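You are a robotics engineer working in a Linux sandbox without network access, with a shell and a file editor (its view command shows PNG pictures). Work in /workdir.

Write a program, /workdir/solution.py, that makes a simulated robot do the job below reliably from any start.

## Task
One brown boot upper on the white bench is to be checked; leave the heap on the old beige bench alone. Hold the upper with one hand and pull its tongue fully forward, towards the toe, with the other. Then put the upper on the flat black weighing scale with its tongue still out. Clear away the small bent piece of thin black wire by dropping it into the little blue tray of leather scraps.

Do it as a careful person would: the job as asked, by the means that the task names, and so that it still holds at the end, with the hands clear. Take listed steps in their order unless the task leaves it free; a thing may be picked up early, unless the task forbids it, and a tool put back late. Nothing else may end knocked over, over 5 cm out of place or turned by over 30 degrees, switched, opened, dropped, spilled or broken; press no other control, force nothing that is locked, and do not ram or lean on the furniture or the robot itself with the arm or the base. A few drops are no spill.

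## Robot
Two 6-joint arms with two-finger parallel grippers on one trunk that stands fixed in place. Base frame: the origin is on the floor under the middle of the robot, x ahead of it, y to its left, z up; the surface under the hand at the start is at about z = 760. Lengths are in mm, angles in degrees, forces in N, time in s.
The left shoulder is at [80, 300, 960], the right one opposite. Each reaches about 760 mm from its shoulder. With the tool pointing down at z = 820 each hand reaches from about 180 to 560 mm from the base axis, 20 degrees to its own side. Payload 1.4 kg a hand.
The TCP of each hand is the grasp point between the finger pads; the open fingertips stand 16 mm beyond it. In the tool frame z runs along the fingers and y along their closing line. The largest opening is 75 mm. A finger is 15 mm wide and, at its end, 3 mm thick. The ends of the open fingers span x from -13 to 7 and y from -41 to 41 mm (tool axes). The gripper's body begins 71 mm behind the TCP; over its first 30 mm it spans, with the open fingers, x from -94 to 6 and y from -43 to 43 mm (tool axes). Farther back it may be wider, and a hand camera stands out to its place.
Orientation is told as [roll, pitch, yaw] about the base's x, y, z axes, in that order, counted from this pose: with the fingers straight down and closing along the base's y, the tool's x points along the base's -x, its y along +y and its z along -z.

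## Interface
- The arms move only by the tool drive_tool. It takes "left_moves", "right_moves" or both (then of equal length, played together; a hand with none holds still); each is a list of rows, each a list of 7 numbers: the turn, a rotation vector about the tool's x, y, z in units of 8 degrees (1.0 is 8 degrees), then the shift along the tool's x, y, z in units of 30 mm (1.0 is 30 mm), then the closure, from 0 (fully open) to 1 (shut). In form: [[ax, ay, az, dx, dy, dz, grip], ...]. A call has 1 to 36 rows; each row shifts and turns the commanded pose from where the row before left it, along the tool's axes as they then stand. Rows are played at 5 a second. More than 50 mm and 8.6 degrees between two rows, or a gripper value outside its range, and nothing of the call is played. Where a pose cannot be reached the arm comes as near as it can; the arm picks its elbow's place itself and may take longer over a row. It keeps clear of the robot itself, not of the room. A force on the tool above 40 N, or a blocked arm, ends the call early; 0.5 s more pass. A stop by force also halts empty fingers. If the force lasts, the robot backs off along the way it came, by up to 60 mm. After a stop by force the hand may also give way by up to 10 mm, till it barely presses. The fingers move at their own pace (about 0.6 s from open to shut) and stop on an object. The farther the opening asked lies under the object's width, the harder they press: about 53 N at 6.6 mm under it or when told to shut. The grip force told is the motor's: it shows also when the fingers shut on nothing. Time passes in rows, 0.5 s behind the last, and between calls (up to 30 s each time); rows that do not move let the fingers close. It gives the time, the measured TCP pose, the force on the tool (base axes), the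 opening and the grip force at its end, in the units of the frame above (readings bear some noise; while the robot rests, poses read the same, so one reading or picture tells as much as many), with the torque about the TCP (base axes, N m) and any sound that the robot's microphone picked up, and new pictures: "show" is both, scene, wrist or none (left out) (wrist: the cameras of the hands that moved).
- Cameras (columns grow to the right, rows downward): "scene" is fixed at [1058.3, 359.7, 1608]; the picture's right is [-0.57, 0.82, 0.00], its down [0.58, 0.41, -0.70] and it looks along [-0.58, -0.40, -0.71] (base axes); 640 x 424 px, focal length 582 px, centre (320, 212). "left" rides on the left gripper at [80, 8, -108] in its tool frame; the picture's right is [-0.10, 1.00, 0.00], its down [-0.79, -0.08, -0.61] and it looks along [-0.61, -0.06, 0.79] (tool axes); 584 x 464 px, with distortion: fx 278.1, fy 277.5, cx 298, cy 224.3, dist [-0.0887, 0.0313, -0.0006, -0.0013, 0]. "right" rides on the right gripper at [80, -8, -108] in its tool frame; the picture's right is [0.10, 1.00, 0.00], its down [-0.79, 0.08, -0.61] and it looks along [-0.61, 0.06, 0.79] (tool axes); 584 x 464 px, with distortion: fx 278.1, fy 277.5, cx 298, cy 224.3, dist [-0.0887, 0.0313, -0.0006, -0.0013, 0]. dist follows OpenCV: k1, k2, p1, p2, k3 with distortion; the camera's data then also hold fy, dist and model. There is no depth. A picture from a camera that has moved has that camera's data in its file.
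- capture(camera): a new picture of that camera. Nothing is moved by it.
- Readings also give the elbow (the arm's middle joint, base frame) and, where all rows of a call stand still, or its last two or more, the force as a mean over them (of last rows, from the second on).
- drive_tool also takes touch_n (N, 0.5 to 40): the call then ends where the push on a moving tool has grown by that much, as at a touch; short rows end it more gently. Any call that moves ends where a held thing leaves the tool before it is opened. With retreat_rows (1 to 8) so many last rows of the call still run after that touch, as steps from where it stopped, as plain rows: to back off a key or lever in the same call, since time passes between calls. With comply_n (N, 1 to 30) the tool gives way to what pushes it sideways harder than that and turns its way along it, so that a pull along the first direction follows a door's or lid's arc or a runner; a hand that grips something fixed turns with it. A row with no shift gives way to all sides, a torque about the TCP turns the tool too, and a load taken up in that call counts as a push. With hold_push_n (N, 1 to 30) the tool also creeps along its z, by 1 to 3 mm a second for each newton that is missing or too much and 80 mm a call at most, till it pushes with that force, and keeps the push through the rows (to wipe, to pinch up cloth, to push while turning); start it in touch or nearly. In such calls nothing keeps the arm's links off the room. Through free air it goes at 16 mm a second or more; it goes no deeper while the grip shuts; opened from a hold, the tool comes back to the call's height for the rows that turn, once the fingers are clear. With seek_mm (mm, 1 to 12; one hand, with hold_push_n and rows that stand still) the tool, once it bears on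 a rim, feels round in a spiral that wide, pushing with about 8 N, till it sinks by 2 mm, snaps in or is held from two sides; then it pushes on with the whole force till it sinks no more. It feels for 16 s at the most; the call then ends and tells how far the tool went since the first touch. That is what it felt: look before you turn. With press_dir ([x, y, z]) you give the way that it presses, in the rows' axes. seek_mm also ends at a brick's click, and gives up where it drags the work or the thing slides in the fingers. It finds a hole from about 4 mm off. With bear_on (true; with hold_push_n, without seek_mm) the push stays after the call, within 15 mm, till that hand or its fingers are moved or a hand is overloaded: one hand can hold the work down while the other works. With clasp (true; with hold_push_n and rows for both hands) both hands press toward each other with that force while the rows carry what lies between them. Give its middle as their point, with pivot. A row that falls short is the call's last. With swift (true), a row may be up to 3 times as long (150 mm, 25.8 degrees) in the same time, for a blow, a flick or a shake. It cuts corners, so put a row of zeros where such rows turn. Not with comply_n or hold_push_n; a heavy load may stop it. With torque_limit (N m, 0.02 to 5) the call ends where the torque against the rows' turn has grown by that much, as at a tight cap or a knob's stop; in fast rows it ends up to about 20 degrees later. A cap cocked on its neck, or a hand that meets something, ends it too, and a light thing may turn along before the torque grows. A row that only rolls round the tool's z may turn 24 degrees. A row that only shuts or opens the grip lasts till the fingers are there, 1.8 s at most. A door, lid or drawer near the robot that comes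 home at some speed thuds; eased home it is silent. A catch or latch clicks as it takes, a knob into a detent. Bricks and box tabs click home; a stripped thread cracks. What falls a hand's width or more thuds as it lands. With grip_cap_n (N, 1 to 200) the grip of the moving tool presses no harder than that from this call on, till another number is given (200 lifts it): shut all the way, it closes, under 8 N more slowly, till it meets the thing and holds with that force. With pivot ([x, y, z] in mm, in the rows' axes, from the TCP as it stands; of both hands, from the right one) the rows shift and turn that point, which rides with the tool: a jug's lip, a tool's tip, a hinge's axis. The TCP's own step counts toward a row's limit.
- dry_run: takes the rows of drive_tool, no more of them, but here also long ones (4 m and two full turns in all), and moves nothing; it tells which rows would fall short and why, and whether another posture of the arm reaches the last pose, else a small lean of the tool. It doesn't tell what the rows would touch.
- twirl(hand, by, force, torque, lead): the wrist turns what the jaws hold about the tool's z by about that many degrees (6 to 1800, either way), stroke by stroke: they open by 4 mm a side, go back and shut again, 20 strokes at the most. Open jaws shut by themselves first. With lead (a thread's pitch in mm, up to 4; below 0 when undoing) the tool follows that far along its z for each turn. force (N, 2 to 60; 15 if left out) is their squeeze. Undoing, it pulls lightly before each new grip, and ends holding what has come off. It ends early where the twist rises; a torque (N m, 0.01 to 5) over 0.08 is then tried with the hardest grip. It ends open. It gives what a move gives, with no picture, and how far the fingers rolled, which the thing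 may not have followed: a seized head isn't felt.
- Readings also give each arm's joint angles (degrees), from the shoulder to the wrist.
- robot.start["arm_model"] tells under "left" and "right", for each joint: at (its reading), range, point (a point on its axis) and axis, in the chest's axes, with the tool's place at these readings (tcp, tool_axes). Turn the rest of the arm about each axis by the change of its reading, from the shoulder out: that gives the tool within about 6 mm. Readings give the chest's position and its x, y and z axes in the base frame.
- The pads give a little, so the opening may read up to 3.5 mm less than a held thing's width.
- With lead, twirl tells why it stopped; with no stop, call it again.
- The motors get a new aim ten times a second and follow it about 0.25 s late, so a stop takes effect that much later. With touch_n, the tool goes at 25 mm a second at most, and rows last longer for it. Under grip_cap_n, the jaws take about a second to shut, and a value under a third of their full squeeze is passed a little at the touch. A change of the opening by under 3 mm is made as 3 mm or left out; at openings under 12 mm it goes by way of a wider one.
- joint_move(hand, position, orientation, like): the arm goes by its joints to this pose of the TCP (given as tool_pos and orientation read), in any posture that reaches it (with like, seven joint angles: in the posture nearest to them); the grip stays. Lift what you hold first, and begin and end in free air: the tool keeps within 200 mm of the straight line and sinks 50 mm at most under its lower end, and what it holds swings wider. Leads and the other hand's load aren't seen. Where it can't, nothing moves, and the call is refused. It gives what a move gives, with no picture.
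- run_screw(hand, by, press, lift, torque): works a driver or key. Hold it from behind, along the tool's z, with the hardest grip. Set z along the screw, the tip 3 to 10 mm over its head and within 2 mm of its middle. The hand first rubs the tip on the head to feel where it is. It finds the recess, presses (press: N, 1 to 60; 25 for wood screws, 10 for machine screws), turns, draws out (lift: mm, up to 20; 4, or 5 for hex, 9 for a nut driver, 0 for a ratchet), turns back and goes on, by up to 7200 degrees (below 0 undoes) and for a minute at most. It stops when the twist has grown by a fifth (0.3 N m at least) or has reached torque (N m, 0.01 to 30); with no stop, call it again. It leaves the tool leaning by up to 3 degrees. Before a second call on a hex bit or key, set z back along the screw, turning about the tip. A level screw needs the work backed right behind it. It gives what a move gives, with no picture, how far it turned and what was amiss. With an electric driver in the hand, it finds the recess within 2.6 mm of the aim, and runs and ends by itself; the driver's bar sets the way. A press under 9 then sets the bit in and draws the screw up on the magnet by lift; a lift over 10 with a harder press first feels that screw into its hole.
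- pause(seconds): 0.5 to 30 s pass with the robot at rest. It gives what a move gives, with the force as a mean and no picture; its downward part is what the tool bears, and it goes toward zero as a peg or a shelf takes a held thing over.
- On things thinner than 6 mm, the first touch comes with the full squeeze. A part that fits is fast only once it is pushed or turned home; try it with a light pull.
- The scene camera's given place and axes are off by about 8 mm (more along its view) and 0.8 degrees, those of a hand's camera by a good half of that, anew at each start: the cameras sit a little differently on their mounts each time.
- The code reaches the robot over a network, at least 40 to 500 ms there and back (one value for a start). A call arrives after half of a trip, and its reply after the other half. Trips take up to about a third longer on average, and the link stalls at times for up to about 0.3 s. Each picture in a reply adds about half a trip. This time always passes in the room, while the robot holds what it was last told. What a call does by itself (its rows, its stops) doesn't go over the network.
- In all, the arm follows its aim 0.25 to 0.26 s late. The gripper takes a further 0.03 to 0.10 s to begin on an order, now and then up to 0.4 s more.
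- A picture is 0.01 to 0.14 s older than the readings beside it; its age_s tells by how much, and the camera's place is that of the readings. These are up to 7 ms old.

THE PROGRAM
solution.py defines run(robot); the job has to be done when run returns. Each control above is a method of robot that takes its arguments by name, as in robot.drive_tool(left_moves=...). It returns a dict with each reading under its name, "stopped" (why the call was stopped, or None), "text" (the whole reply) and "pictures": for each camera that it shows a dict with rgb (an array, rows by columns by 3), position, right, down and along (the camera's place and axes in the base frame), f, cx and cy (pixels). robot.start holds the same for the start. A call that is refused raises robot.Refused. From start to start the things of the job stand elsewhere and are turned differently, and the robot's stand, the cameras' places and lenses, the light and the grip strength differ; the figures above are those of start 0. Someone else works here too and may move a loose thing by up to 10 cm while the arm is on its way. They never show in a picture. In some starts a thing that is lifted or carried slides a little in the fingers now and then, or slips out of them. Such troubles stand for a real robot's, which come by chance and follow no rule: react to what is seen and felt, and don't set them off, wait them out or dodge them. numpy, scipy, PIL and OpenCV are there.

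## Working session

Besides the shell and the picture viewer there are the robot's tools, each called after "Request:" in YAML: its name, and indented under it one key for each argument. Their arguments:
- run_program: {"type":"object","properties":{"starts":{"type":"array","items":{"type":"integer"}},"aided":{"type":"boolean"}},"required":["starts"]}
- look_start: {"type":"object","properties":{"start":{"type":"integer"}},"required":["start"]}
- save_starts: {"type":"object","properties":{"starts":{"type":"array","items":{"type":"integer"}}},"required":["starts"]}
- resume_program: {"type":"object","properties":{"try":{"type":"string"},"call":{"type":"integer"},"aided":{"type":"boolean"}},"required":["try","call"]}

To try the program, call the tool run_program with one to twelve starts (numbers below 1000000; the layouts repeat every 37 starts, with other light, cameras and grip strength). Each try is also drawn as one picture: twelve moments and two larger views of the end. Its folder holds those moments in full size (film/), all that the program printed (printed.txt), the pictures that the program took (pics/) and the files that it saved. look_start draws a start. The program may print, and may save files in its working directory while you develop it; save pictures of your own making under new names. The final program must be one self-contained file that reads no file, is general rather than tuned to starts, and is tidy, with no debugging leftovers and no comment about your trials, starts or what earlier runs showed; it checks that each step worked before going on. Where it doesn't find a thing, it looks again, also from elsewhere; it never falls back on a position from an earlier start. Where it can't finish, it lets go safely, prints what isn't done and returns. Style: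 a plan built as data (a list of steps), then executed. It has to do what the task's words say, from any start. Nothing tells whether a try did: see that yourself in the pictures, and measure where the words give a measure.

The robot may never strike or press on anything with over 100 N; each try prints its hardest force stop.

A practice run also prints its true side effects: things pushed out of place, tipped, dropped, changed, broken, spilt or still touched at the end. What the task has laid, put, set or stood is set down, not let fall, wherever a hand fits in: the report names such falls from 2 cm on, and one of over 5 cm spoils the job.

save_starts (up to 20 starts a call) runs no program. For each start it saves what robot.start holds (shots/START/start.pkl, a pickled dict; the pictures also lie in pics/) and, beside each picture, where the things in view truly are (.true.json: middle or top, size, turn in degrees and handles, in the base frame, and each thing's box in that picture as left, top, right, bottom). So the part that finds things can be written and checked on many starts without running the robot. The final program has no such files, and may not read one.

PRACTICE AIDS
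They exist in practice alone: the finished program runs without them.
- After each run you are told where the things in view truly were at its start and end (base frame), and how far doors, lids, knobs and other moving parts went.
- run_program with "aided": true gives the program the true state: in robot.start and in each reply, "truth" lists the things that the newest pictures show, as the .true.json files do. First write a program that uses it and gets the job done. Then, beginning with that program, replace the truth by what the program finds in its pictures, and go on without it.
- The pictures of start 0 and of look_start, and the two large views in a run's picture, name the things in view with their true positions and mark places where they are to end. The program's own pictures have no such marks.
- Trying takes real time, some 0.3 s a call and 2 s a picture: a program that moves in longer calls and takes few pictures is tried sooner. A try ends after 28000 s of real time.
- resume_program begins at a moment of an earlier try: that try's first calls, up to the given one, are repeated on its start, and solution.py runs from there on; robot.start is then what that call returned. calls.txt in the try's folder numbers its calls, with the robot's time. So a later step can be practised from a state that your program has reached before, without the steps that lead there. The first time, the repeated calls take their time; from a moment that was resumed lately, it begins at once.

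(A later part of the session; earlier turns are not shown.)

```bash
cd /workdir; cat src/e_moving.py src/f_world.py
```

```text
# ----------------------------------------------------------------------------------------------
# Moving
# ----------------------------------------------------------------------------------------------

ROWS_A_CALL, ROW_SHIFT, ROW_TURN = 36, 30.0, 8.0
FULL_SQUEEZE = 200


class Setback(Exception):
    """Something went otherwise than planned: the job lets go, looks again and goes on."""


@contextmanager
def tolerating(activity):
    try:
        yield
    except Setback as trouble:
        print(f"Setback in {activity}: {trouble}.")


def apart(a, b):
    """One measure of how far two poses differ, a degree counting as 1.5 mm."""
    distance, angle = gap(a, b)
    return max(distance, 1.5 * angle)


class Arms:
    """Both arms. Their poses are the readings, corrected by the bias that their cameras show."""

    def __init__(self, robot):
        self.robot, self.readings = robot, robot.start
        self.bias = {hand: np.zeros(6) for hand in SIDE}
        self.closure = {hand: 0.0 for hand in SIDE}

    def tool(self, hand):
        return biased(read_tool(self.readings, hand), self.bias[hand])

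    def as_read(self, hand, tool):
        return biased(tool, -self.bias[hand])

    def width(self, hand):
        return self.readings[hand + "_width"]

    def call(self, control, **arguments):
        try:
            self.readings = control(**arguments)
        except self.robot.Refused as refusal:
            raise Setback(f"a move was refused ({refusal})") from refusal
        if self.readings["stopped"]:
            raise Setback(f"a move was stopped ({self.readings['stopped']})")

    def play(self, hand, rows, **options):
        """Play rows of six numbers, with the fingers as they were last set."""
        rows = [[*map(float, row), self.closure[hand]] for row in rows]
        for first in range(0, len(rows), ROWS_A_CALL):
            moves = {hand + "_moves": rows[first:first + ROWS_A_CALL]}
            self.call(self.robot.drive_tool, **moves, **options)

    def follow(self, hand, tools, pace):
        """Lead a hand through some poses, at so many mm a row."""
        poses = [read_tool(self.readings, hand)]
        for tool in self.as_read(hand, np.array(tools)):
            distance, angle = gap(poses[-1], tool)
            poses.extend(between(poses[-1], tool, 1 + int(max(distance, 5 * angle) / pace)))
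        steps = inv(poses[:-1]) @ np.array(poses[1:])
        self.play(hand, np.c_[turn_of(steps[:, :3, :3]) / ROW_TURN, steps[:, :3, 3] / ROW_SHIFT])

    def settle(self, hand, goal, pace=15, within=3):
        """Go straight to a pose, and make up for what the soft joints leave undone."""
        for attempt in range(5):
            self.follow(hand, [goal], pace)
            miss = apart(self.tool(hand), goal)
            if miss < within or (attempt > 0 and miss > 25):
                break
        if miss > within + 10:
            raise Setback(f"the {hand} hand did not get to its place")

    def travel(self, hand, goal):
        """Go by the joints, in a low arch, from one high pose to another."""
        ends = self.as_read(hand, np.array([self.tool(hand), goal]))
        ends[1] = comfortable(hand, ends[1])
        if apart(*ends) < 15:
            return
        first, last = joints_for(hand, ends)[0]
        share = np.linspace(0, 1, 9)[1:]
        arch = min(40, gap(*ends)[0] / 5) * np.sin(np.pi * share)
        path = raised(tool_at(hand, first + share[:, None] * (last - first)), arch)
        path = biased(comfortable(hand, path), self.bias[hand])
        self.follow(hand, path, 35)
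        self.settle(hand, path[-1], within=8)

    def set_width(self, hand, width, squeeze=FULL_SQUEEZE):
        self.closure[hand] = 1 - width / FULL_OPENING
        self.play(hand, np.zeros((3, 6)), grip_cap_n=squeeze)

    def touch_down(self, hand):
        """Sink till the hand, or what it holds, bears lightly on what is below."""
        down = -self.tool(hand)[2, :3]
        for _ in range(4):
            height = self.tool(hand)[2, 3]
            self.play(hand, np.zeros((8, 6)), hold_push_n=3, press_dir=down.tolist())
            if height - self.tool(hand)[2, 3] < 12:
                return
        raise Setback(f"the {hand} hand felt nothing below it")

    def withdraw(self, hand):
        """Back out along the fingers, then rise above everything."""
        for _ in range(2):
            tool = self.tool(hand)
            if tool[2, 3] < TRAVEL_HEIGHT - 25:
                halfway = comfortable(hand, backed(tool, STAND_OFF), slack=0)
                self.follow(hand, [halfway, hover(hand, tool)], 15)

    def park(self, hand):
        self.withdraw(hand)
        try:
            self.travel(hand, PARKED[hand])
        except Setback:
            self.follow(hand, [raised(self.tool(hand), 50)], 15)
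            joints = np.insert(joints_for(hand, PARKED[hand])[0], 2, 0)
            angles = Rotation.from_matrix(PARKED[hand][:3, :3] @ FINGERS_DOWN).as_euler("xyz", True)
            self.call(self.robot.joint_move, hand=hand, position=PARKED[hand][:3, 3].tolist(),
                      orientation=angles.tolist(), like=joints.tolist())
# ----------------------------------------------------------------------------------------------
# Keeping track of the things
# ----------------------------------------------------------------------------------------------

CAMERAS = ("scene", "left", "right")
SURE = {"boot": 0.42, "scale": 0.5, "tray": 0.4, "wire": 0.78}  # the quality that is believed
FOOTPRINTS = {"scale": (220, 170, SCALE_HEIGHT), "tray": (90, 120, TRAY_HEIGHT),
              "wire": (60, 35, 27)}
# The doubt about a thing's x, y, yaw and tongue, and about a hand's height and lean as it looks.
UNKNOWN, NEARBY, SWUNG = (1e3, 1e3, 1e4, 8), (60, 60, 15, 8), (15, 15, 6, 30)
BIAS_DOUBT = {"boot": (15, 3), "scale": (10, 2), "tray": (15, 2), "wire": (12, 2)}
FIXED = 0.01


class World:
    """What the cameras have shown. Places are told as the hand that looked last would go to them."""

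    def __init__(self, robot, arms):
        self.robot, self.arms = robot, arms
        self.sights, self.seen_by = {}, {}
        self.scene_bias = np.zeros(6)
        self.clutter = np.zeros((0, 2))
        self.chance = np.random.default_rng(0)
        first = {name: View(robot.start["pictures"][name], name, robot.start) for name in CAMERAS}
        self.whites = {name: view.white for name, view in first.items()}
        self.votes = {hand: [first[hand].finger_votes()] for hand in SIDE}

    def knows(self, *names):
        return all(name in self.sights for name in names)

    def level(self, name):
        """The height of what a thing stands on."""
        if name == "boot" and self.knows("boot", "scale"):
            offset = self.sights["boot"].guess[:2] - self.sights["scale"].guess[:2]
            return BENCH + SCALE_HEIGHT * (abs(offset) < [110, 85]).all()
        return BENCH

    def frame(self, name):
        if name == "tongue":
            return self.frame("boot") @ hinge(self.tongue_angle())
        return planar(*self.sights[name].guess[:3], self.level(name))

    def tongue_angle(self):
        return self.sights["boot"].guess[3]

    def obstacles(self, but=None):
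        return [Obstacle(place(self.frame(name), box(np.linspace(-length, length, 20) / 2,
                                                     np.linspace(-width, width, 16) / 2, (0,))), high)
                for name, (length, width, high) in FOOTPRINTS.items()
                if name in self.sights and name != but]

    def boot_cloud(self):
        body, tongue = (mesh.quads[::7, 0] for mesh in SHAPES["boot"][0].meshes)
        return np.r_[place(self.frame("boot"), body), place(self.frame("tongue"), tongue),
                     place(self.frame("boot"), body * [1.05, 1.1, 0])]

    def view(self, camera):
        """A new picture. Those of an open hand also show how its camera sits."""
        picture, mount_error = self.robot.capture(camera=camera)["pictures"][camera], (0, 0, 0)
        if camera in SIDE:
            odds = 100 * np.mean(self.votes[camera], 0) - norm(MOUNT_ERRORS / [3.3, 3.5, 5])**2 / 2
            mount_error = MOUNT_ERRORS[np.argmax(odds)]
        view = View(picture, camera, self.arms.readings, self.whites[camera], mount_error)
        if camera in SIDE and self.arms.width(camera) > 25:
            self.votes[camera].append(view.finger_votes())
        return view

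    def fit(self, name, view, level, prior, doubt):
        """The sight of a thing, or None. One that agrees with the prior needs less proof."""
        anywhere, sights = doubt[0] == UNKNOWN[0], []

        def proof(sight):
            change = sight.guess - prior
            agrees = norm(change[:2]) < 35 and abs(wrap(change[2])) < 12
            return sight.quality / SURE[name] / (1 if anywhere else 0.7 if agrees else 1.2)

        for _ in range(2):
            sights += search(view, name, level, prior, np.array(doubt), anywhere, self.chance)
            best = max(sights, key=proof)
            if not 0.1 < best.quality < SURE[name] + 0.1:
                break
        return best if proof(best) > 1 else None

    def spot(self, name, view, doubt):
        """Look for a thing in a view, and note it and the camera's bias if it shows."""
        if view.name in SIDE:
            bias, (height, lean) = self.arms.bias[view.name], BIAS_DOUBT[name]
        else:
            bias, height, lean = self.scene_bias, 10 if name == "boot" and not self.sights else FIXED, FIXED
        if name == "scale" and self.knows("boot"):
            view = view.without(self.boot_cloud() - bias[:3])
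        known = self.sights[name].guess[:4] if self.knows(name) else (600, 0, 0, 0)
        sight = self.fit(name, view, self.level(name), np.r_[known, bias],
                         (*doubt, FIXED, FIXED, height, lean, lean, FIXED))
        if sight:
            self.sights[name], self.seen_by[name], bias[:] = sight, view.name, sight.guess[4:]
        return sight is not None

    def look(self, name, camera, doubt=NEARBY):
        return self.spot(name, self.view(camera), doubt)

    def held_upper(self, expected):
        """The pose of the upper in a hand, where it may hang and lean, as the scene shows it."""
        view, level, guess = self.view("scene"), expected[2, 3], self.sights["boot"].guess
        view.pivot = expected[:3, 3] + [0, 0, 60]
        prior = np.r_[expected[:2, 3], yaw_of(expected), guess[3], self.scene_bias]
        sight = self.fit("boot", view, level, prior, (20, 20, 8, 1, FIXED, FIXED, 15, 5, 5, FIXED))
        if sight:
            expected = (view.camera(self.scene_bias) @ inv(view.camera(sight.guess[4:]))
                        @ planar(*sight.guess[:3], level))
        guess[:3] = *expected[:2, 3], yaw_of(expected)
        return expected

    def align_scene(self):
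        """Shift what the scene camera tells so that it shows the upper where a hand has it."""
        known = self.sights["boot"].guess[:4]
        sight = self.fit("boot", self.view("scene"), self.level("boot"),
                         np.r_[known, self.scene_bias], (*NEARBY, *[FIXED] * 6))
        if sight and norm(known[:2] - sight.guess[:2]) < 80:
            offset = known[:2] - sight.guess[:2]
            self.scene_bias[:2] += offset
            for name, camera in self.seen_by.items():
                if camera == "scene" and name != "boot":
                    self.sights[name].guess[:2] += offset

    def scan(self, names, cameras):
        """Look for things all over the pictures of some cameras; return those not found."""
        for camera in cameras:
            if names:
                view = self.view(camera)
                names = [name for name in names if not self.spot(name, view, UNKNOWN)]
        return names

    def find(self, names):
        """Find things, if need be from more places, and park the hands; return those not found."""
        names = self.scan(names, CAMERAS)
        for hand in ("right", "left"):
            self.arms.park(hand)
        for hand, flip in (("right", np.eye(4)), ("left", MIRROR)):
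            for lookout in LOOKOUTS:
                if names:
                    self.arms.travel(hand, flip @ lookout @ flip)
                    names = self.scan(names, (hand, "scene"))
            self.arms.park(hand)
        for name in names:
            self.sights.pop(name, None), self.seen_by.pop(name, None)
        return names

    def note_clutter(self):
        spots = self.view("scene").without(self.boot_cloud() - self.scene_bias[:3]).clutter()
        spots += self.scene_bias[:2]
        self.clutter = spots[[clearance(spot[None], self.frame("boot")) > 25 for spot in spots]]
```

```bash
cd /workdir; cat src/g_job.py; cat dev/z_debug.py; cat dev/sm.py
```

```text
# ----------------------------------------------------------------------------------------------
# The job
# ----------------------------------------------------------------------------------------------

# How far the fingers open for a thing, how hard they squeeze it, and how wide they then stand.
Pinch = namedtuple("Pinch", "opening squeeze least most")
PINCHES = {"boot": Pinch(40, FULL_SQUEEZE, 3, 16), "tongue": Pinch(60, 20, 6, 34),
           "wire": Pinch(50, FULL_SQUEEZE, -1, 12)}
TONGUE_OUT = 68.0
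TOW_LEAD, TOW_PRESS = 35.0, 30.0
PAN_CENTRE = 18.0  # ahead of the middle of the scale


class Job:
    def __init__(self, robot):
        self.arms = Arms(robot)
        self.world = World(robot, self.arms)
        self.held = None  # the grip on the upper
        self.failed = []  # grips that were tried in vain, each with where the upper stood
        self.fetches = 0
        self.wire_in_hand = self.wire_cleared = False

    # Aiming and gripping

    def aim_at(self, part, grip):
        """The hand's goal, from a new look with its own camera."""
        if not self.world.look("boot" if part == "tongue" else part, grip.hand):
            raise Setback(f"the {grip.hand} hand does not see the {part} where it was")
        return self.world.frame(part) @ grip.tool

    def hover_over(self, part, grip, opening):
        self.arms.travel(grip.hand, hover(grip.hand, self.world.frame(part) @ grip.tool))
        self.arms.set_width(grip.hand, opening)
        self.aim_at(part, grip)
        if part == "boot":
            self.world.align_scene()

    def close_in(self, part, grip, distances, margin=0):
        """Bring a hand nearer and nearer to its grip, aiming anew each time; return its goal."""
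        goal = self.world.frame(part) @ grip.tool
        for distance in distances:
            for _ in range(3):
                if ease(grip.hand, self.arms.as_read(grip.hand, goal)) < margin:
                    raise Setback(f"the {part} is out of reach")
                self.arms.settle(grip.hand, backed(goal, distance), within=3 + distance / 25)
                before, goal = goal, self.aim_at(part, grip)
                if apart(before, goal) > 25 + distance / 4:
                    raise Setback(f"the {part} is no longer where it was")
                if apart(before, goal) < 5 + distance / 8:
                    break
        return goal

    def shut_on(self, part, hand):
        self.arms.set_width(hand, 0, PINCHES[part].squeeze)
        if not self.is_pinching(part, hand):
            raise Setback(f"the {hand} hand missed the {part}")

    def is_pinching(self, part, hand):
        return PINCHES[part].least < self.arms.width(hand) < PINCHES[part].most

    # Handling the upper

    def usable(self, grips):
        boot = self.world.frame("boot")
        return [grip for grip in grips
                if not any(grip is tried and apart(boot, at) < 40 for tried, at in self.failed)]

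    def best_hold(self):
        return cheapest(self.usable(HOLDS), lambda grip: grip_cost(grip, self.world.frame("boot")))

    def take_upper(self, grip):
        self.failed.append((grip, self.world.frame("boot")))
        self.hover_over("boot", grip, PINCHES["boot"].opening)
        self.close_in("boot", grip, (STAND_OFF, 0))
        self.shut_on("boot", grip.hand)
        self.held, self.failed = grip, []
        self.check_hold()

    def check_hold(self):
        """See how the upper sits in the fingers, and return its pose."""
        hand = self.held.hand
        if not self.is_pinching("boot", hand):
            raise Setback("the upper slipped out")
        boot = self.world.held_upper(self.arms.tool(hand) @ inv(self.held.tool))
        self.held = Grip(hand, inv(boot) @ self.arms.tool(hand))
        return boot

    def carry_upper(self, path):
        """Lift the held upper a little, carry it under the scene camera's eye and set it down."""
        hand = self.held.hand
        for leg in [[raised(self.world.frame("boot"), LIFT)], *np.split(path[:-1], 4)]:
            self.arms.follow(hand, leg @ self.held.tool, 15)
            for _ in range(2):
                if self.check_hold()[2, 3] > leg[-1][2, 3] - 8:
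                    break
                self.arms.follow(hand, [leg[-1] @ self.held.tool], 15)
        self.arms.settle(hand, raised(path[-1], 15) @ self.held.tool, pace=10, within=5)
        self.arms.touch_down(hand)
        self.check_hold()

    def let_go(self):
        """Open the hand that holds the upper, and take it away."""
        hand, self.held = self.held.hand, None
        self.arms.set_width(hand, PINCHES["boot"].opening)
        self.arms.park(hand)

    def tow_upper(self, hook, path):
        """Rest shut fingertips in the upper's throat and slide it over the bench."""
        self.failed.append((hook, self.world.frame("boot")))
        self.hover_over("boot", hook, 0)
        goal = self.close_in("boot", hook, (STAND_OFF, 20))
        boot = self.world.frame("boot")
        if apart(boot, path[0]) > 40:
            raise Setback("the upper is no longer where it was")
        self.arms.settle(hook.hand, raised(goal, 5))
        self.arms.touch_down(hook.hand)
        # The soft arm has to be led below and ahead of the throat, and eased back at the end.
        path = shifted(path, (boot - path[0])[:3, 3])
        pulling = path @ shifted(hook.tool, [15 + TOW_LEAD, 0, -10 - TOW_PRESS])
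        pulling[0] = boot @ shifted(hook.tool, [20, 0, -10 - TOW_PRESS])
        away = path[-1] @ shifted(hook.tool, np.array([[12, 0, -10], [10, 0, 40]]))
        self.arms.follow(hook.hand, [*pulling, *away], 10)
        self.arms.park(hook.hand)

    def place_on_scale(self):
        """The pose that the upper is to have."""
        x, y, yaw = self.world.sights["scale"].guess[:3]
        return (planar(x, y, wrap(2 * yaw) / 2, BENCH + SCALE_HEIGHT)
                @ planar(PAN_CENTRE, 0, TURN_ON_SCALE, 0))

    # The steps, each with its check

    def survey(self):
        self.world.find(["boot", "scale", "tray", "wire"])
        if self.world.knows("boot"):
            self.world.note_clutter()

    def upper_and_scale_found(self):
        return self.world.knows("boot", "scale")

    def fetch_upper(self):
        boot, clutter, obstacles = self.world.frame("boot"), self.world.clutter, self.world.obstacles()
        spot_costs = turning_costs(obstacles, clutter)
        turn = best_turn(self.usable(TURNS), boot, spot_costs, obstacles)
        tow = best_tow(self.usable(HOOKS), boot, spot_costs, obstacles, clutter)
        self.fetches += 1
        if tow and not (turn and turn.cost < tow.cost):
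            self.tow_upper(tow.grip, tow.path)
        elif turn:
            self.take_upper(turn.grip)
            self.carry_upper(carry_path(self.held, self.world.frame("boot"), turn.path[-1], obstacles))
            self.let_go()
        if self.world.find(["boot"]):
            raise Setback("the upper is not to be seen")

    def upper_in_reach(self):
        """A strained hold will do only where fetching has not led to a better one."""
        hold = self.best_hold()
        return bool(hold) and grip_cost(hold, self.world.frame("boot")) < 1.2 + self.fetches

    def hold_upper(self):
        self.take_upper(self.best_hold())

    def upper_held(self):
        return self.held is not None and self.is_pinching("boot", "left")

    def present_tongue(self):
        obstacles = self.world.obstacles()
        costs = crowding(SPOTS, obstacles, self.world.clutter) + working_cost(SPOTS)
        move = best_move(HOLDS[:1], [0], self.world.frame("boot"), costs, obstacles)
        if move is None:
            raise Setback("there is no place to work on the upper")
        self.carry_upper(move.path)

    def tongue_in_reach(self):
        return self.tongue_out() or working_cost(self.world.frame("boot")) < 1.5

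    def pull_tongue(self):
        grip = cheapest(PULLS, lambda grip: pull_cost(grip, self.world.frame("boot")))
        if grip is None:
            raise Setback("the tongue is out of reach")
        self.hover_over("tongue", grip, PINCHES["tongue"].opening)
        self.close_in("tongue", grip, (STAND_OFF, 0))
        self.shut_on("tongue", "right")
        pinch = inv(self.world.frame("tongue")) @ self.arms.tool("right")
        angles = np.linspace(self.world.tongue_angle(), TONGUE_TRAVEL + 7, 13)[1:]
        for leg in np.split(self.world.frame("boot") @ hinge(angles) @ pinch, [5, 9, 11]):
            self.arms.follow("right", leg, 12)
        self.arms.set_width("right", 45)
        self.arms.follow("right", [backed(self.arms.tool("right"), STAND_OFF)], 15)
        self.world.sights["boot"].guess[3] = TONGUE_OUT - 3
        seen = self.world.look("boot", "right", SWUNG)
        self.arms.park("right")
        if not seen:
            self.world.look("boot", "scene", SWUNG)
        self.check_hold()

    def tongue_out(self):
        return self.world.tongue_angle() > TONGUE_OUT

    def weigh_upper(self):
        self.world.look("scale", "scene")
        self.carry_upper(carry_path(self.held, self.world.frame("boot"), self.place_on_scale(),
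                                    self.world.obstacles()))
        self.world.look("scale", "scene")

    def upper_on_scale(self):
        distance, angle = gap(self.world.frame("boot"), self.place_on_scale())
        return distance < (20 if self.held else 35) and angle < 15

    def release_upper(self):
        self.let_go()
        self.world.look("boot", "scene")

    def upper_done(self):
        return (self.upper_and_scale_found() and self.held is None and self.upper_on_scale()
                and self.tongue_out())

    def find_wire(self):
        self.world.find(["tray", "wire"])

    def wire_and_tray_found(self):
        return self.world.knows("tray", "wire")

    def pick_wire(self):
        middle = self.world.sights["wire"].thing.points[19] * [1, 1, 0]
        grip = best_wire_grip(self.world.frame("wire"), middle, self.world.obstacles(but="wire"),
                              self.arms.bias["right"])
        if grip is None:
            raise Setback("the wire is out of reach")
        self.hover_over("wire", grip, PINCHES["wire"].opening)
        self.arms.settle("right", raised(self.close_in("wire", grip, (STAND_OFF + 15, 35)), 14))
        self.arms.touch_down("right")
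        self.shut_on("wire", "right")
        self.arms.settle("right", raised(self.arms.tool("right"), 100), within=10)
        self.check_wire()

    def check_wire(self):
        self.wire_in_hand = self.world.view("right").shows_held_wire()
        if not self.wire_in_hand:
            raise Setback("the wire is not in the fingers")

    def wire_held(self):
        return self.wire_in_hand

    def drop_wire(self):
        self.world.look("tray", "scene")
        lookout = tray_lookout(self.world.frame("tray"))
        self.arms.travel("right", lookout)
        if not self.world.look("tray", "right"):
            raise Setback("the right hand does not see the tray where it was")
        drop = best_drop(self.world.frame("tray"), self.world.obstacles(but="wire"),
                         self.arms.bias["right"])
        if drop is None:
            raise Setback("the tray is out of reach")
        goal = self.close_in("tray", drop, (70, 25), margin=-7)
        self.arms.settle("right", goal, within=5)
        self.check_wire()
        self.arms.set_width("right", 35)
        self.wire_in_hand = False
        self.arms.follow("right", [backed(raised(goal, 15), 50), lookout], 15)
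        self.arms.park("right")
        self.wire_cleared = bool(self.world.scan(["wire"], ("scene", "right")))

    def wire_done(self):
        return self.wire_cleared

    def recover(self):
        """Set down the upper if it is held, take the hands away and look at everything anew."""
        for hand in ("right", "left"):
            with tolerating(f"taking the {hand} hand away"):
                if self.held and self.held.hand == hand:
                    if self.is_pinching("boot", hand):
                        with tolerating("setting the upper down"):
                            self.arms.touch_down(hand)
                    self.let_go()
                elif 0 < self.arms.width(hand) < 35 and not self.wire_in_hand:
                    self.arms.set_width(hand, 45)
                self.arms.park(hand)
        with tolerating("looking round"):
            self.world.find(["boot", "tray"] + ["wire"] * (not self.wire_in_hand))


Step = namedtuple("Step", "title action check")
PLAN = [
    [Step("find the upper and the scale", Job.survey, Job.upper_and_scale_found),
     Step("bring the upper within the left hand's reach", Job.fetch_upper, Job.upper_in_reach),
     Step("hold the upper", Job.hold_upper, Job.upper_held),
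     Step("stand it where the right hand reaches the tongue", Job.present_tongue,
          Job.tongue_in_reach),
     Step("pull the tongue fully forward", Job.pull_tongue, Job.tongue_out),
     Step("put the upper on the scale", Job.weigh_upper, Job.upper_on_scale),
     Step("leave it there with its tongue out", Job.release_upper, Job.upper_done)],
    [Step("find the wire and the tray", Job.find_wire, Job.wire_and_tray_found),
     Step("pick up the wire", Job.pick_wire, Job.wire_held),
     Step("drop the wire into the tray", Job.drop_wire, Job.wire_done)],
]
REPEATS, SETBACKS = 4, 8


def carry_out(job, steps):
    """Take each step till its check holds, starting over after a setback. Return those not done."""
    for _ in range(SETBACKS):
        try:
            for number, step in enumerate(steps):
                for _ in range(REPEATS):
                    if steps[-1].check(job) or step.check(job):
                        break
                    step.action(job)
                if not (steps[-1].check(job) or step.check(job)):
                    raise Setback("the check fails")
            return []
        except Setback as trouble:
            print(f"Setback in '{step.title}': {trouble}.")
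            job.recover()
    return steps[number:]


def run(robot):
    job = Job(robot)
    undone = [step.title for steps in PLAN for step in carry_out(job, steps)]
    print("Not done: " + "; ".join(undone) + "." if undone else "All steps are done and checked.")


# ---- development logging ----
import time as _time, json as _json, pickle as _pickle, traceback as _tb
np.set_printoptions(precision=0, suppress=True, linewidth=200)
_L = open("log.txt", "w"); _N = [0, 0]; _T = {}; _R = [None]; _FITS = []
def _log(*a):
    print(*a, file=_L, flush=True)
def _r(v, k=0):
    return "[" + " ".join(f"{x:.{k}f}" for x in np.ravel(v)) + "]"
class _Spy:
    def __init__(s, robot):
        s.r = robot; s.start = robot.start; s.Refused = robot.Refused; s.note(robot.start)
    def note(s, r):
        for t in r.get("truth") or []:
            if t.get("centre", [0, 0])[1] > -480: _T[t["name"]] = t
    def capture(s, camera):
        r = s.r.capture(camera=camera); s.note(r); _N[0] += 1; _N[1] += 1; return r
    def __getattr__(s, name):
        def call(**kw):
            r = getattr(s.r, name)(**kw); _N[0] += 1
            hs = [h for h in SIDE if h + "_moves" in kw or kw.get("hand") == h]
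            opt = {k: v for k, v in kw.items() if not k.endswith("_moves") and k != "press_dir"}
            _log(f"   c{_N[0]} t{r['time']:.0f} n{len(kw.get(hs[0]+'_moves', []))}", *[f"{h[0]}{_r(r[h+'_tool_pos'])}{_r(r[h+'_orientation'])} F{_r(r[h+'_wrist_force'])} w{r[h+'_width']:.1f} m{ease(h, read_tool(r, h)):.0f}" for h in hs], opt or "", r["stopped"] or "", r.get("sound") or "")
            return r
        return call
def _truth(name):
    if name == "boot" and "boot upper" in _T:
        b = _T["boot upper"]; return f"T{_r([*b['centre'][:2], b['yaw'], _T.get('boot tongue', {}).get('now', -1)])} z{b['foot_top_z'][0]-760:.0f} tilt{b['tilt']}"
    k = {"scale": "kitchen scale", "tray": "scrap tray", "wire": "bent wire tie"}.get(name)
    return f"T{_r([*_T[k]['centre'], _T[k]['yaw']])}" if k in _T else ""
def _draw(view, s, level, text):
    im = (255 * np.clip(view.rgb / 1.15, 0, 1)**.75).astype(np.uint8).copy()
    if s.thing is not None:
        if hasattr(s.thing, "points"): P = s.thing.track(view, s.guess[None], level)[0][::2]; col = (255, 0, 0)
        else: P = s.thing.edges(view, s.thing.parts(view, s.guess, level))[0]; col = (0, 255, 0)
        for p in P.round().astype(int): cv2.circle(im, tuple(p.tolist()), 0, col, -1)
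    cv2.putText(im, text, (4, 16), 0, .55, (255, 0, 255), 2); return im
_fit = World.fit; _search = search; _last = []
def search(*a):
    s = _search(*a); _last.extend(s); return s
def _fit2(self, name, view, lv, prior, doubt):
    t0 = _time.time(); _last.clear(); got = _fit(self, name, view, lv, prior, doubt); k = len(_FITS); s = got or max(_last, key=lambda s: s.quality)
    _FITS.append(dict(name=name, cam=view.name, pic=_N[1], prior=prior.copy(), doubt=doubt, level=lv, guess=s.guess.copy(), q=s.quality, frame=view.frame, given=view.given, pivot=view.pivot, white=view.white, ok=got is not None,
                      readings={a: b for a, b in self.arms.readings.items() if a not in ("pictures", "arm_model", "truth")}, truth=dict(_T)))
    _log(f"  f{k} {name}/{view.name} q{s.quality:.2f}{'' if got else ' NO'} {_r(s.guess[:4])} b{_r(s.guess[6:9], 1)}", f"h{lv-760-(s.guess[6]-prior[6]):.0f}" if view.name == "scene" and doubt[7] > 1 else "", _truth(name), _r((inv(view.given) @ view.frame)[:3, 3]) if view.name in SIDE and len(self.votes[view.name]) < 3 else "")
    cv2.imwrite(f"fit_{k:03d}.jpg", _draw(view, s, lv, f"f{k} {name} {s.quality:.2f}")[..., ::-1])
    return got
World.fit = _fit2
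_sw = View.shows_held_wire
def _sw2(self):
    r = _sw(self); _log("  wire in hand", r, "pic", _N[1], _truth("wire")); return r
View.shows_held_wire = _sw2
def _wrap(cls, name):
    f = getattr(cls, name)
    def g(self, *a, **k):
        _log(f"{name}", *[(_r([x[0, 3], x[1, 3], yaw_of(x)]) if getattr(x, "shape", 0) == (4, 4) else _r([x[-1, 0, 3], x[-1, 1, 3], yaw_of(x[-1]), x[:, 2, 3].max() - 760]) if getattr(x, "ndim", 0) == 3 else f"{x.hand} {_r(x.tool[:3,3])} z{_r(x.tool[:3,2],2)}" if isinstance(x, Grip) else x if isinstance(x, str) else _r(x) if getattr(x, "shape", 0) == (3,) else "") for x in a])
        try: return f(self, *a, **k)
        except Setback as e:
            if not getattr(e, "told", 0): _log("!! Setback", e); e.told = 1
            raise
    setattr(cls, name, g); return g
for _n in ("take_upper", "carry_upper", "let_go", "tow_upper", "recover", "shut_on"): _wrap(Job, _n)
PLAN = [[s._replace(action=_wrap(Job, s.action.__name__)) for s in steps] for steps in PLAN]
_run = run
def run(robot):
    try: _run(_Spy(robot))
    except Exception: _log(_tb.format_exc()); raise
    finally: _pickle.dump(_FITS, open("fits.pkl", "wb"))
# sm.py RUN : one summary per start from the debug logs
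import sys,glob,re,json,os
for d in sorted(glob.glob(f'/workdir/runs/{sys.argv[1]}_*'),key=lambda d:int(d.split('start')[1])):
    L=open(d+'/log.txt').read().split('\n')
    steps=[l.split()[0] for l in L if re.match(r'(tow_upper|take_upper|present_tongue|pull_tongue|weigh_upper|pick_wire|drop_wire|recover)',l)]
    t=[l for l in L if l.startswith('   c')]
    print(os.path.basename(d),t[-1].split()[1],' '.join(s.split('_')[0] for s in steps),'|',open(d+'/printed.txt').read().strip().replace('\n',' ')[:600])
    for l in t:
        if re.search(r'stopped|thud|click|crack|left the',l): print('     ',l[:220])
```

```bash
cd /workdir; sed -n 250,275p src/c_vision.py; python3 dev/sm.py 022; grep -n "" runs/022_start3/log.txt | sed -n '/weigh_upper/,/find_wire/p' | cut -c1-170 | head -90
```

```text
                                        slope.T @ (weight * miss) + (guess + step - prior) / doubt**2)
            guess = guess + step
        matched = (abs(slope @ step - offset) < 2) & (trust > 0)
        return Sight(self, guess, matched.sum() / (free.sum() + 20))


class Wire:
    """The bent wire, lying in one of its ways: known as a thin dark line."""

    size, leaders, rounds, height, period = 60, 18, 10, 10.0, 360

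    def __init__(self, rest):
        self.points = wire_points(rest)

    @staticmethod
    def hints(view):
        return (view.lines() > 0.08) & (view.map(LIGHT, 8) > -0.2)

    def track(self, view, guesses, level):
        x, y, yaw = guesses[:, :3].T
        frames = inv(view.camera(guesses[:, 4:])) @ planar(x, y, yaw, level)
        return view.pixels(place(frames, self.points))

    def score(self, view, guesses, level, blur):
        """How dark its five stretches are, the palest counting most."""
        dark = np.sqrt(sample(view.map("lines", blur), self.track(view, guesses, level)))
022_start3 t292 tow take take pull weigh weigh weigh pick drop | All steps are done and checked.
022_start12 t344 take present recover take recover take recover take pull recover take recover take recover take pull weigh pick drop | Setback in 'stand it where the right hand reaches the tongue': a move was stopped (stopped in row 1 (left hand): the held thing left the tool; the commanded pose is now the measured one). Setback in 'hold the upper': the left hand did not get to its place. Setback in 'hold the upper': the left hand did not get to its place. Setback in 'pull the tongue fully forward': the right hand does not see the tongue where it was. Setback in 'hold the upper': the left hand did not get to its place. Setback in 'hold the upper': the left hand did not get to its place. All steps are done and checked.
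         c40 t55 n2 l[348 64 924][-41 -56 14] F[-2 1 2] w0.0 m22  stopped in row 1 (left hand): the held thing left the tool; the commanded pose is now the measured one 
022_start33 t298 tow take take pull recover take pull weigh pick drop | Setback in 'pull the tongue fully forward': the right hand does not see the tongue where it was. All steps are done and checked.
022_start34 t467 tow take take recover tow take take recover take take pull weigh recover take weigh pick drop | Setback in 'bring the upper within the left hand's reach': the boot is no longer where it was. Setback in 'bring the upper within the left hand's reach': a move was stopped (stopped in row 9 (right hand): the held thing left the tool; the commanded pose is now the measured one). Setback in 'put the upper on the scale': a move was stopped (stopped in row 5 (left hand): the held thing left the tool; the commanded pose is now the measured one). All steps are done and checked.
         c152 t225 n16 r[435 -27 918][-4 -19 10] F[-1 0 -2] w0.0 m9  stopped in row 9 (right hand): the held thing left the tool; the commanded pose is now the measured one 
         c234 t365 n7 l[378 83 964][14 -59 -38] F[-0 -0 0] w0.0 m38  stopped in row 5 (left hand): the held thing left the tool; the commanded pose is now the measured one 
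116:weigh_upper
117:  f35 scale/scene q0.57 [556 135 -1 0] b[3.2 -0.0 -0.0]  T[566 160 769 -90] 
118:carry_upper [574 135 -21 44]
119:   c102 t173 n2 l[390 -4 897][19 -59 -84] F[-0 -0 -4] w8.1 m43   
120:  f36 boot/scene q0.81 [376 -79 -72 73] b[3.9 -1.0 -2.3] h9 T[387 -71 -71 75] z-3 tilt2 
121:   c104 t175 n2 l[388 -7 905][22 -59 -86] F[1 0 -5] w8.1 m43   
122:  f37 boot/scene q0.80 [375 -81 -72 73] b[4.9 -1.5 -1.2] h14 T[386 -73 -71 75] z4 tilt2 
123:   c106 t176 n1 l[389 -11 914][24 -59 -89] F[0 -1 -5] w8.1 m44   
124:   c107 t178 n8 l[423 32 937][22 -61 -76] F[3 -2 -3] w8.1 m44   
125:  f38 boot/scene q0.82 [424 -48 -62 73] b[3.7 0.9 -0.3] h48 T[434 -41 -60 75] z45 tilt1 
126:   c109 t181 n8 l[454 92 933][19 -61 -59] F[-4 1 -1] w8.1 m42   
127:  f39 boot/scene q0.72 [474 15 -46 73] b[2.1 1.2 -1.5] h44 T[483 22 -46 75] z42 tilt1 
128:   c111 t184 n8 l[487 144 937][21 -61 -48] F[-3 0 -2] w8.1 m44   
129:  f40 boot/scene q0.83 [523 74 -35 73] b[3.4 1.2 -0.2] h47 T[531 80 -33 75] z47 tilt1 
130:   c113 t187 n8 l[523 190 936][19 -61 -33] F[-3 1 -1] w8.1 m50   
131:  f41 boot/scene q0.85 [573 131 -21 74] b[3.2 1.2 -0.9] h46 T[581 137 -20 75] z48 tilt0 
132:   c115 t189 n2 l[527 191 930][21 -61 -35] F[-2 0 0] w8.1 m49   
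133:   c116 t190 n1 l[523 194 921][22 -60 -35] F[-0 -1 1] w8.1 m48   
134:   c117 t192 n8 l[528 193 908][22 -62 -35] F[1 -0 2] w8.1 m47 {'hold_push_n': 3}  
135:   c118 t194 n8 l[530 191 908][23 -62 -36] F[-3 1 4] w8.1 m47 {'hold_push_n': 3}  
136:  f42 boot/scene q0.81 [582 132 -20 74] b[-0.4 0.8 1.0] h22 T[591 141 -19 75] z17 tilt2 
137:  f43 scale/scene q0.45 [535 126 -1 0] b[3.2 -0.0 -0.0]  T[566 160 769 -90] 
138:weigh_upper
139:  f44 scale/scene q0.43 [526 125 -2 0] b[3.2 -0.0 -0.0]  T[566 160 769 -90] 
140:carry_upper [544 124 -22 44]
141:   c122 t199 n2 l[527 191 911][22 -59 -35] F[-2 2 -5] w8.1 m49   
142:  f45 boot/scene q0.81 [577 134 -21 74] b[4.6 -0.1 -1.1] h20 T[585 143 -19 75] z16 tilt2 
143:   c124 t200 n2 l[529 192 928][22 -59 -35] F[2 -0 -4] w8.1 m51   
144:  f46 boot/scene q0.86 [580 137 -20 74] b[4.3 -0.9 -1.3] h35 T[588 145 -19 75] z31 tilt2 
145:   c126 t202 n1 l[529 186 932][22 -60 -35] F[1 1 -2] w8.1 m51   
146:   c127 t203 n4 l[526 185 941][23 -61 -36] F[5 -1 -4] w8.1 m51   
147:  f47 boot/scene q0.85 [579 129 -20 74] b[3.7 -0.5 0.2] h50 T[587 137 -19 75] z48 tilt2 
148:   c129 t205 n4 l[513 185 934][22 -61 -36] F[8 -3 -2] w8.1 m47   
149:  f48 boot/scene q0.87 [565 130 -21 74] b[4.3 -0.0 0.5] h43 T[572 136 -20 75] z42 tilt1 
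150:   c131 t208 n4 l[504 182 935][22 -61 -36] F[4 -1 -5] w8.1 m45   
151:  f49 boot/scene q0.86 [555 127 -22 74] b[3.9 0.4 0.3] h43 T[563 133 -21 75] z44 tilt1 
152:   c133 t210 n4 l[494 179 939][23 -61 -37] F[5 -1 -2] w8.1 m44   
153:  f50 boot/scene q0.81 [546 124 -22 74] b[3.5 0.1 0.3] h46 T[553 129 -21 75] z47 tilt2 
154:   c135 t212 n2 l[493 178 934][23 -62 -37] F[0 -0 2] w8.1 m42   
155:   c136 t212 n1 l[492 179 925][22 -61 -37] F[1 -0 1] w8.1 m42   
156:   c137 t214 n8 l[497 176 909][23 -62 -37] F[1 0 2] w8.1 m41 {'hold_push_n': 3}  
157:   c138 t217 n8 l[502 174 908][24 -63 -38] F[-1 1 3] w8.1 m41 {'hold_push_n': 3}  
158:  f51 boot/scene q0.82 [555 119 -21 74] b[1.7 1.1 1.9] h19 T[563 124 -21 75] z15 tilt3 
159:  f52 scale/scene q0.38 [507 110 -2 0] b[3.2 -0.0 -0.0]  T[566 160 769 -90] 
160:weigh_upper
161:  f53 scale/scene q0.41 [492 109 -1 0] b[3.2 -0.0 -0.0]  T[566 160 769 -90] 
162:carry_upper [510 109 -21 44]
163:   c142 t221 n2 l[498 176 912][21 -58 -35] F[-0 0 -7] w8.1 m45   
164:  f54 boot/scene q0.82 [546 121 -22 74] b[3.2 -0.2 -2.1] h18 T[554 127 -21 75] z15 tilt2 
165:   c144 t223 n2 l[504 173 934][23 -59 -36] F[0 -0 -4] w8.1 m48   
166:  f55 boot/scene q0.85 [555 119 -21 74] b[3.8 -1.2 -1.1] h39 T[562 125 -20 75] z38 tilt2 
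167:   c146 t225 n4 l[497 170 938][22 -61 -36] F[6 -0 -2] w8.1 m45   
168:  f56 boot/scene q0.82 [549 116 -21 74] b[2.9 -0.3 -0.0] h46 T[556 122 -20 75] z47 tilt2 
169:   c148 t227 n4 l[481 168 937][22 -60 -36] F[5 -1 -3] w8.1 m42   
170:  f57 boot/scene q0.83 [532 115 -21 74] b[3.2 -0.4 -0.1] h44 T[540 120 -20 75] z45 tilt2 
171:   c150 t230 n4 l[471 164 936][22 -61 -36] F[6 -2 -2] w8.1 m40   
172:  f58 boot/scene q0.78 [524 111 -21 74] b[3.6 -0.2 0.2] h44 T[531 116 -20 75] z44 tilt2 
173:   c152 t232 n4 l[459 162 937][22 -61 -36] F[6 -2 -3] w8.1 m38   
174:  f59 boot/scene q0.77 [511 109 -21 73] b[3.4 0.3 -0.1] h44 T[519 114 -20 75] z45 tilt2 
175:   c154 t233 n2 l[460 160 933][22 -62 -36] F[-0 1 3] w8.1 m36   
176:   c155 t234 n1 l[458 161 925][22 -61 -36] F[-0 -0 1] w8.1 m36   
177:   c156 t236 n8 l[463 157 908][23 -62 -36] F[-0 0 4] w8.1 m35 {'hold_push_n': 3}  
178:   c157 t239 n8 l[466 156 906][23 -64 -36] F[-2 1 3] w8.1 m34 {'hold_push_n': 3}  
179:  f60 boot/scene q0.80 [521 103 -21 73] b[1.6 1.3 2.4] h18 T[529 108 -20 75] z13 tilt4 
180:  f61 scale/scene q0.33 NO [455 95 -3 0] b[3.2 -0.0 -0.0]  T[566 160 769 -90] 
181:release_upper
182:let_go
183:   c160 t242 n3 l[468 155 907][23 -64 -36] F[-1 2 2] w40.2 m34 {'grip_cap_n': 200}  
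184:   c161 t245 n10 l[370 170 982][23 -64 -37] F[1 0 -3] w40.2 m27   
185:   c162 t248 n16 l[281 341 1024][-4 -14 1] F[-3 -2 -3] w40.2 m13   
186:   c163 t249 n1 l[279 341 1024][-4 -13 1] F[-1 -1 -1] w40.2 m13   
187:  f62 boot/scene q0.80 [526 101 -23 75] b[3.2 -0.0 -0.0]  T[535 108 -20 75] z16 tilt1 
188:pick_wire
189:   c165 t254 n16 r[526 -213 966][3 -27 -30] F[0 -1 -0] w44.7 m10   
190:   c166 t255 n1 r[532 -211 966][4 -28 -31] F[0 -0 2] w44.7 m10   
191:   c167 t256 n3 r[532 -211 966][4 -28 -31] F[-0 -1 1] w49.8 m10 {'grip_cap_n': 200}  
192:  f63 wire/right q0.98 [630 -223 140 1] b[-0.8 2.0 -1.9]  T[631 -216 774 141] 
193:   c169 t259 n8 r[573 -208 851][2 -28 -29] F[-8 -2 -0] w49.8 m11   
194:  f64 wire/right q0.96 [629 -220 141 2] b[1.4 3.1 -1.2]  T[631 -216 774 141] 
195:   c171 t262 n4 r[601 -214 808][2 -30 -28] F[-10 -2 0] w49.8 m9   
196:  f65 wire/right q0.92 [632 -220 140 -5] b[6.3 3.7 0.0]  T[631 -216 774 141] 
197:   c173 t264 n3 r[623 -222 786][2 -32 -29] F[-12 -3 1] w49.8 m6   
198:   c174 t266 n8 r[626 -222 778][3 -32 -29] F[-4 0 6] w49.8 m6 {'hold_push_n': 3}  
199:shut_on wire right
200:   c175 t268 n3 r[628 -227 776][2 -32 -29] F[-6 -2 3] w3.6 m6 {'grip_cap_n': 200}  
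201:   c176 t270 n7 r[623 -228 849][1 -31 -28] F[-3 -1 -2] w3.6 m2   
202:   c177 t270 n2 r[628 -227 876][2 -32 -29] F[-2 -0 -2] w3.6 m1   
203:  wire in hand True pic 65 T[635 -224 875 123]
204:drop_wire
205:  f66 tray/scene q0.57 [770 -288 48 0] b[3.2 -0.0 -0.0]  T[782 -279 777 49] 
```

```bash
cd /workdir/dev; grep -h "scale/" ../runs/022_start*/log.txt | cut -c1-150; cat fs.py; cat lib.py; python3 fs.py 022_start3:1,35,43,52
```

```text
  f1 scale/scene q0.46 NO [414 245 180 -0] b[-2.8 -0.0 -0.0]  T[400 246 769 -90] 
  f4 scale/left q0.81 [379 233 181 0] b[-4.2 -0.3 -0.5]  T[400 246 769 -90] [1 -4 0]
  f65 scale/scene q0.46 [405 240 180 -0] b[-2.8 -0.0 0.0]  T[400 246 769 -90] 
  f73 scale/scene q0.43 [407 239 180 -0] b[-2.8 -0.0 0.0]  T[400 246 769 -90] 
  f1 scale/scene q0.52 [567 139 -1 0] b[3.2 0.0 -0.0]  T[566 160 769 -90] 
  f35 scale/scene q0.57 [556 135 -1 0] b[3.2 -0.0 -0.0]  T[566 160 769 -90] 
  f43 scale/scene q0.45 [535 126 -1 0] b[3.2 -0.0 -0.0]  T[566 160 769 -90] 
  f44 scale/scene q0.43 [526 125 -2 0] b[3.2 -0.0 -0.0]  T[566 160 769 -90] 
  f52 scale/scene q0.38 [507 110 -2 0] b[3.2 -0.0 -0.0]  T[566 160 769 -90] 
  f53 scale/scene q0.41 [492 109 -1 0] b[3.2 -0.0 -0.0]  T[566 160 769 -90] 
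  f61 scale/scene q0.33 NO [455 95 -3 0] b[3.2 -0.0 -0.0]  T[566 160 769 -90] 
  f1 scale/scene q0.45 NO [518 210 176 0] b[-4.2 -0.0 -0.0]  T[524 210 769 -90] 
  f4 scale/left q0.73 [500 208 1 -0] b[-12.2 -1.1 2.5]  T[524 210 769 -90] [2 -3 -0]
  f44 scale/scene q0.44 [530 215 -4 -0] b[-4.2 -0.0 0.0]  T[524 210 769 -90] 
  f52 scale/scene q0.42 [534 209 -0 -0] b[-4.2 -0.0 0.0]  T[524 210 769 -90] 
  f1 scale/scene q0.61 [463 194 -2 0] b[7.9 -0.0 -0.0]  T[456 210 769 -90] 
  f83 scale/scene q0.69 [456 200 -4 0] b[7.9 -0.0 -0.0]  T[455 212 769 -91] 
  f94 scale/scene q0.64 [455 202 -4 -0] b[7.9 0.0 -0.0]  T[455 212 769 -91] 
  f102 scale/scene q0.43 [458 197 -2 -0] b[7.9 0.0 -0.0]  T[455 212 769 -91] 
# fs.py RUN f1,f2,... [cols] : sheet of fit overlays
import sys,cv2,numpy as np
from lib import sheet
ims=[]
for part in sys.argv[1:]:
    if ':' not in part: continue
    run,ks=part.split(':')
    import glob; d=glob.glob(f'/workdir/runs/{run}' if '_' in run else f'/workdir/runs/{run}_*')[0]
    ims+=[cv2.imread(f'{d}/fit_{int(k):03d}.jpg')[...,::-1] for k in ks.split(',')]
sheet(ims,3 if len(ims)>4 else 2)
import sys,json,pickle,time,glob,os
def use(parts='abc'):
    g={}
    for f in sorted(glob.glob('/workdir/src/[%s]_*.py'%parts)): exec(compile(open(f).read(),f,'exec'),g)
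    return g
import numpy as np, cv2
np.set_printoptions(precision=1,suppress=True,linewidth=170)
def load(s): return pickle.load(open(f'/workdir/shots/{s}/start.pkl','rb'))
NAMES={'boot upper':'boot','kitchen scale':'scale','scrap tray':'tray','bent wire tie':'wire'}
def truths(ts):
    d={}
    for t in ts:
        if t['name']=='boot upper' and t['centre'][1]<-450: continue
        if t['name'] in NAMES: d[NAMES[t['name']]]=np.array([*t['centre'][:2],t['yaw']+(90 if t['name']=='kitchen scale' else 0)])
        if t['name']=='kitchen scale pan': d['scale']=np.array([t['top'][0]-18,t['top'][1],0.])
        if t['name']=='boot tongue' and t['centre'][1]>-450: d['ang']=t['now']
    return d
def start_truth(s):
    d={}
    for c in ('scene','left','right'): d.update(truths(json.load(open(f'/workdir/shots/{s}/pics/000_{c}.true.json'))['things']))
    return d
STARTS=list(range(37))+list(range(1000,1020))
def sheet(ims,cols,path='/workdir/viz/a.png'):
    h=max(i.shape[0] for i in ims); w=max(i.shape[1] for i in ims); rows=-(-len(ims)//cols)
    S=np.zeros((h*rows,w*cols,3),np.uint8)
    for k,i in enumerate(ims): S[h*(k//cols):h*(k//cols)+i.shape[0],w*(k%cols):w*(k%cols)+i.shape[1]]=i
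    cv2.imwrite(path,S[...,::-1])
def draw(view,sights,level=760.,text='',mask=True):
    im=(255*np.clip(view.rgb/1.15,0,1)**.75).astype(np.uint8).copy()
    if mask: im[view.free<.5]=(im[view.free<.5]*.7+[60,0,0]).astype(np.uint8)
    for s in sights:
        if s is None or s.thing is None: continue
        if hasattr(s.thing,'points'): P=s.thing.track(view,s.guess[None],level)[0][::2]; col=(255,0,0)
        else: P=s.thing.edges(view,s.thing.parts(view,s.guess,level))[0]; col=(0,255,0)
        for p in P.round().astype(int): cv2.circle(im,tuple(p.tolist()),0,col,-1)
    cv2.putText(im,text,(4,16),0,.55,(255,0,255),2); return im
def replay(G,run,k):
    "the view of fit k of a debug run"
    d=glob.glob(f'/workdir/runs/{run}*')[0]; f=pickle.load(open(d+'/fits.pkl','rb'))[k]
    p=sorted(glob.glob(d+'/pics/*.png')); p=[x for x in p if not os.path.basename(x).startswith('000')][f['pic']-1]
    pic=json.load(open(p[:-4]+'.json')); pic['rgb']=cv2.imread(p)[...,::-1]
    return G['View'](pic,f['cam'],f['readings'],f.get('white'),(np.linalg.inv(f['given'])@f['frame'])[:3,3]),f
```

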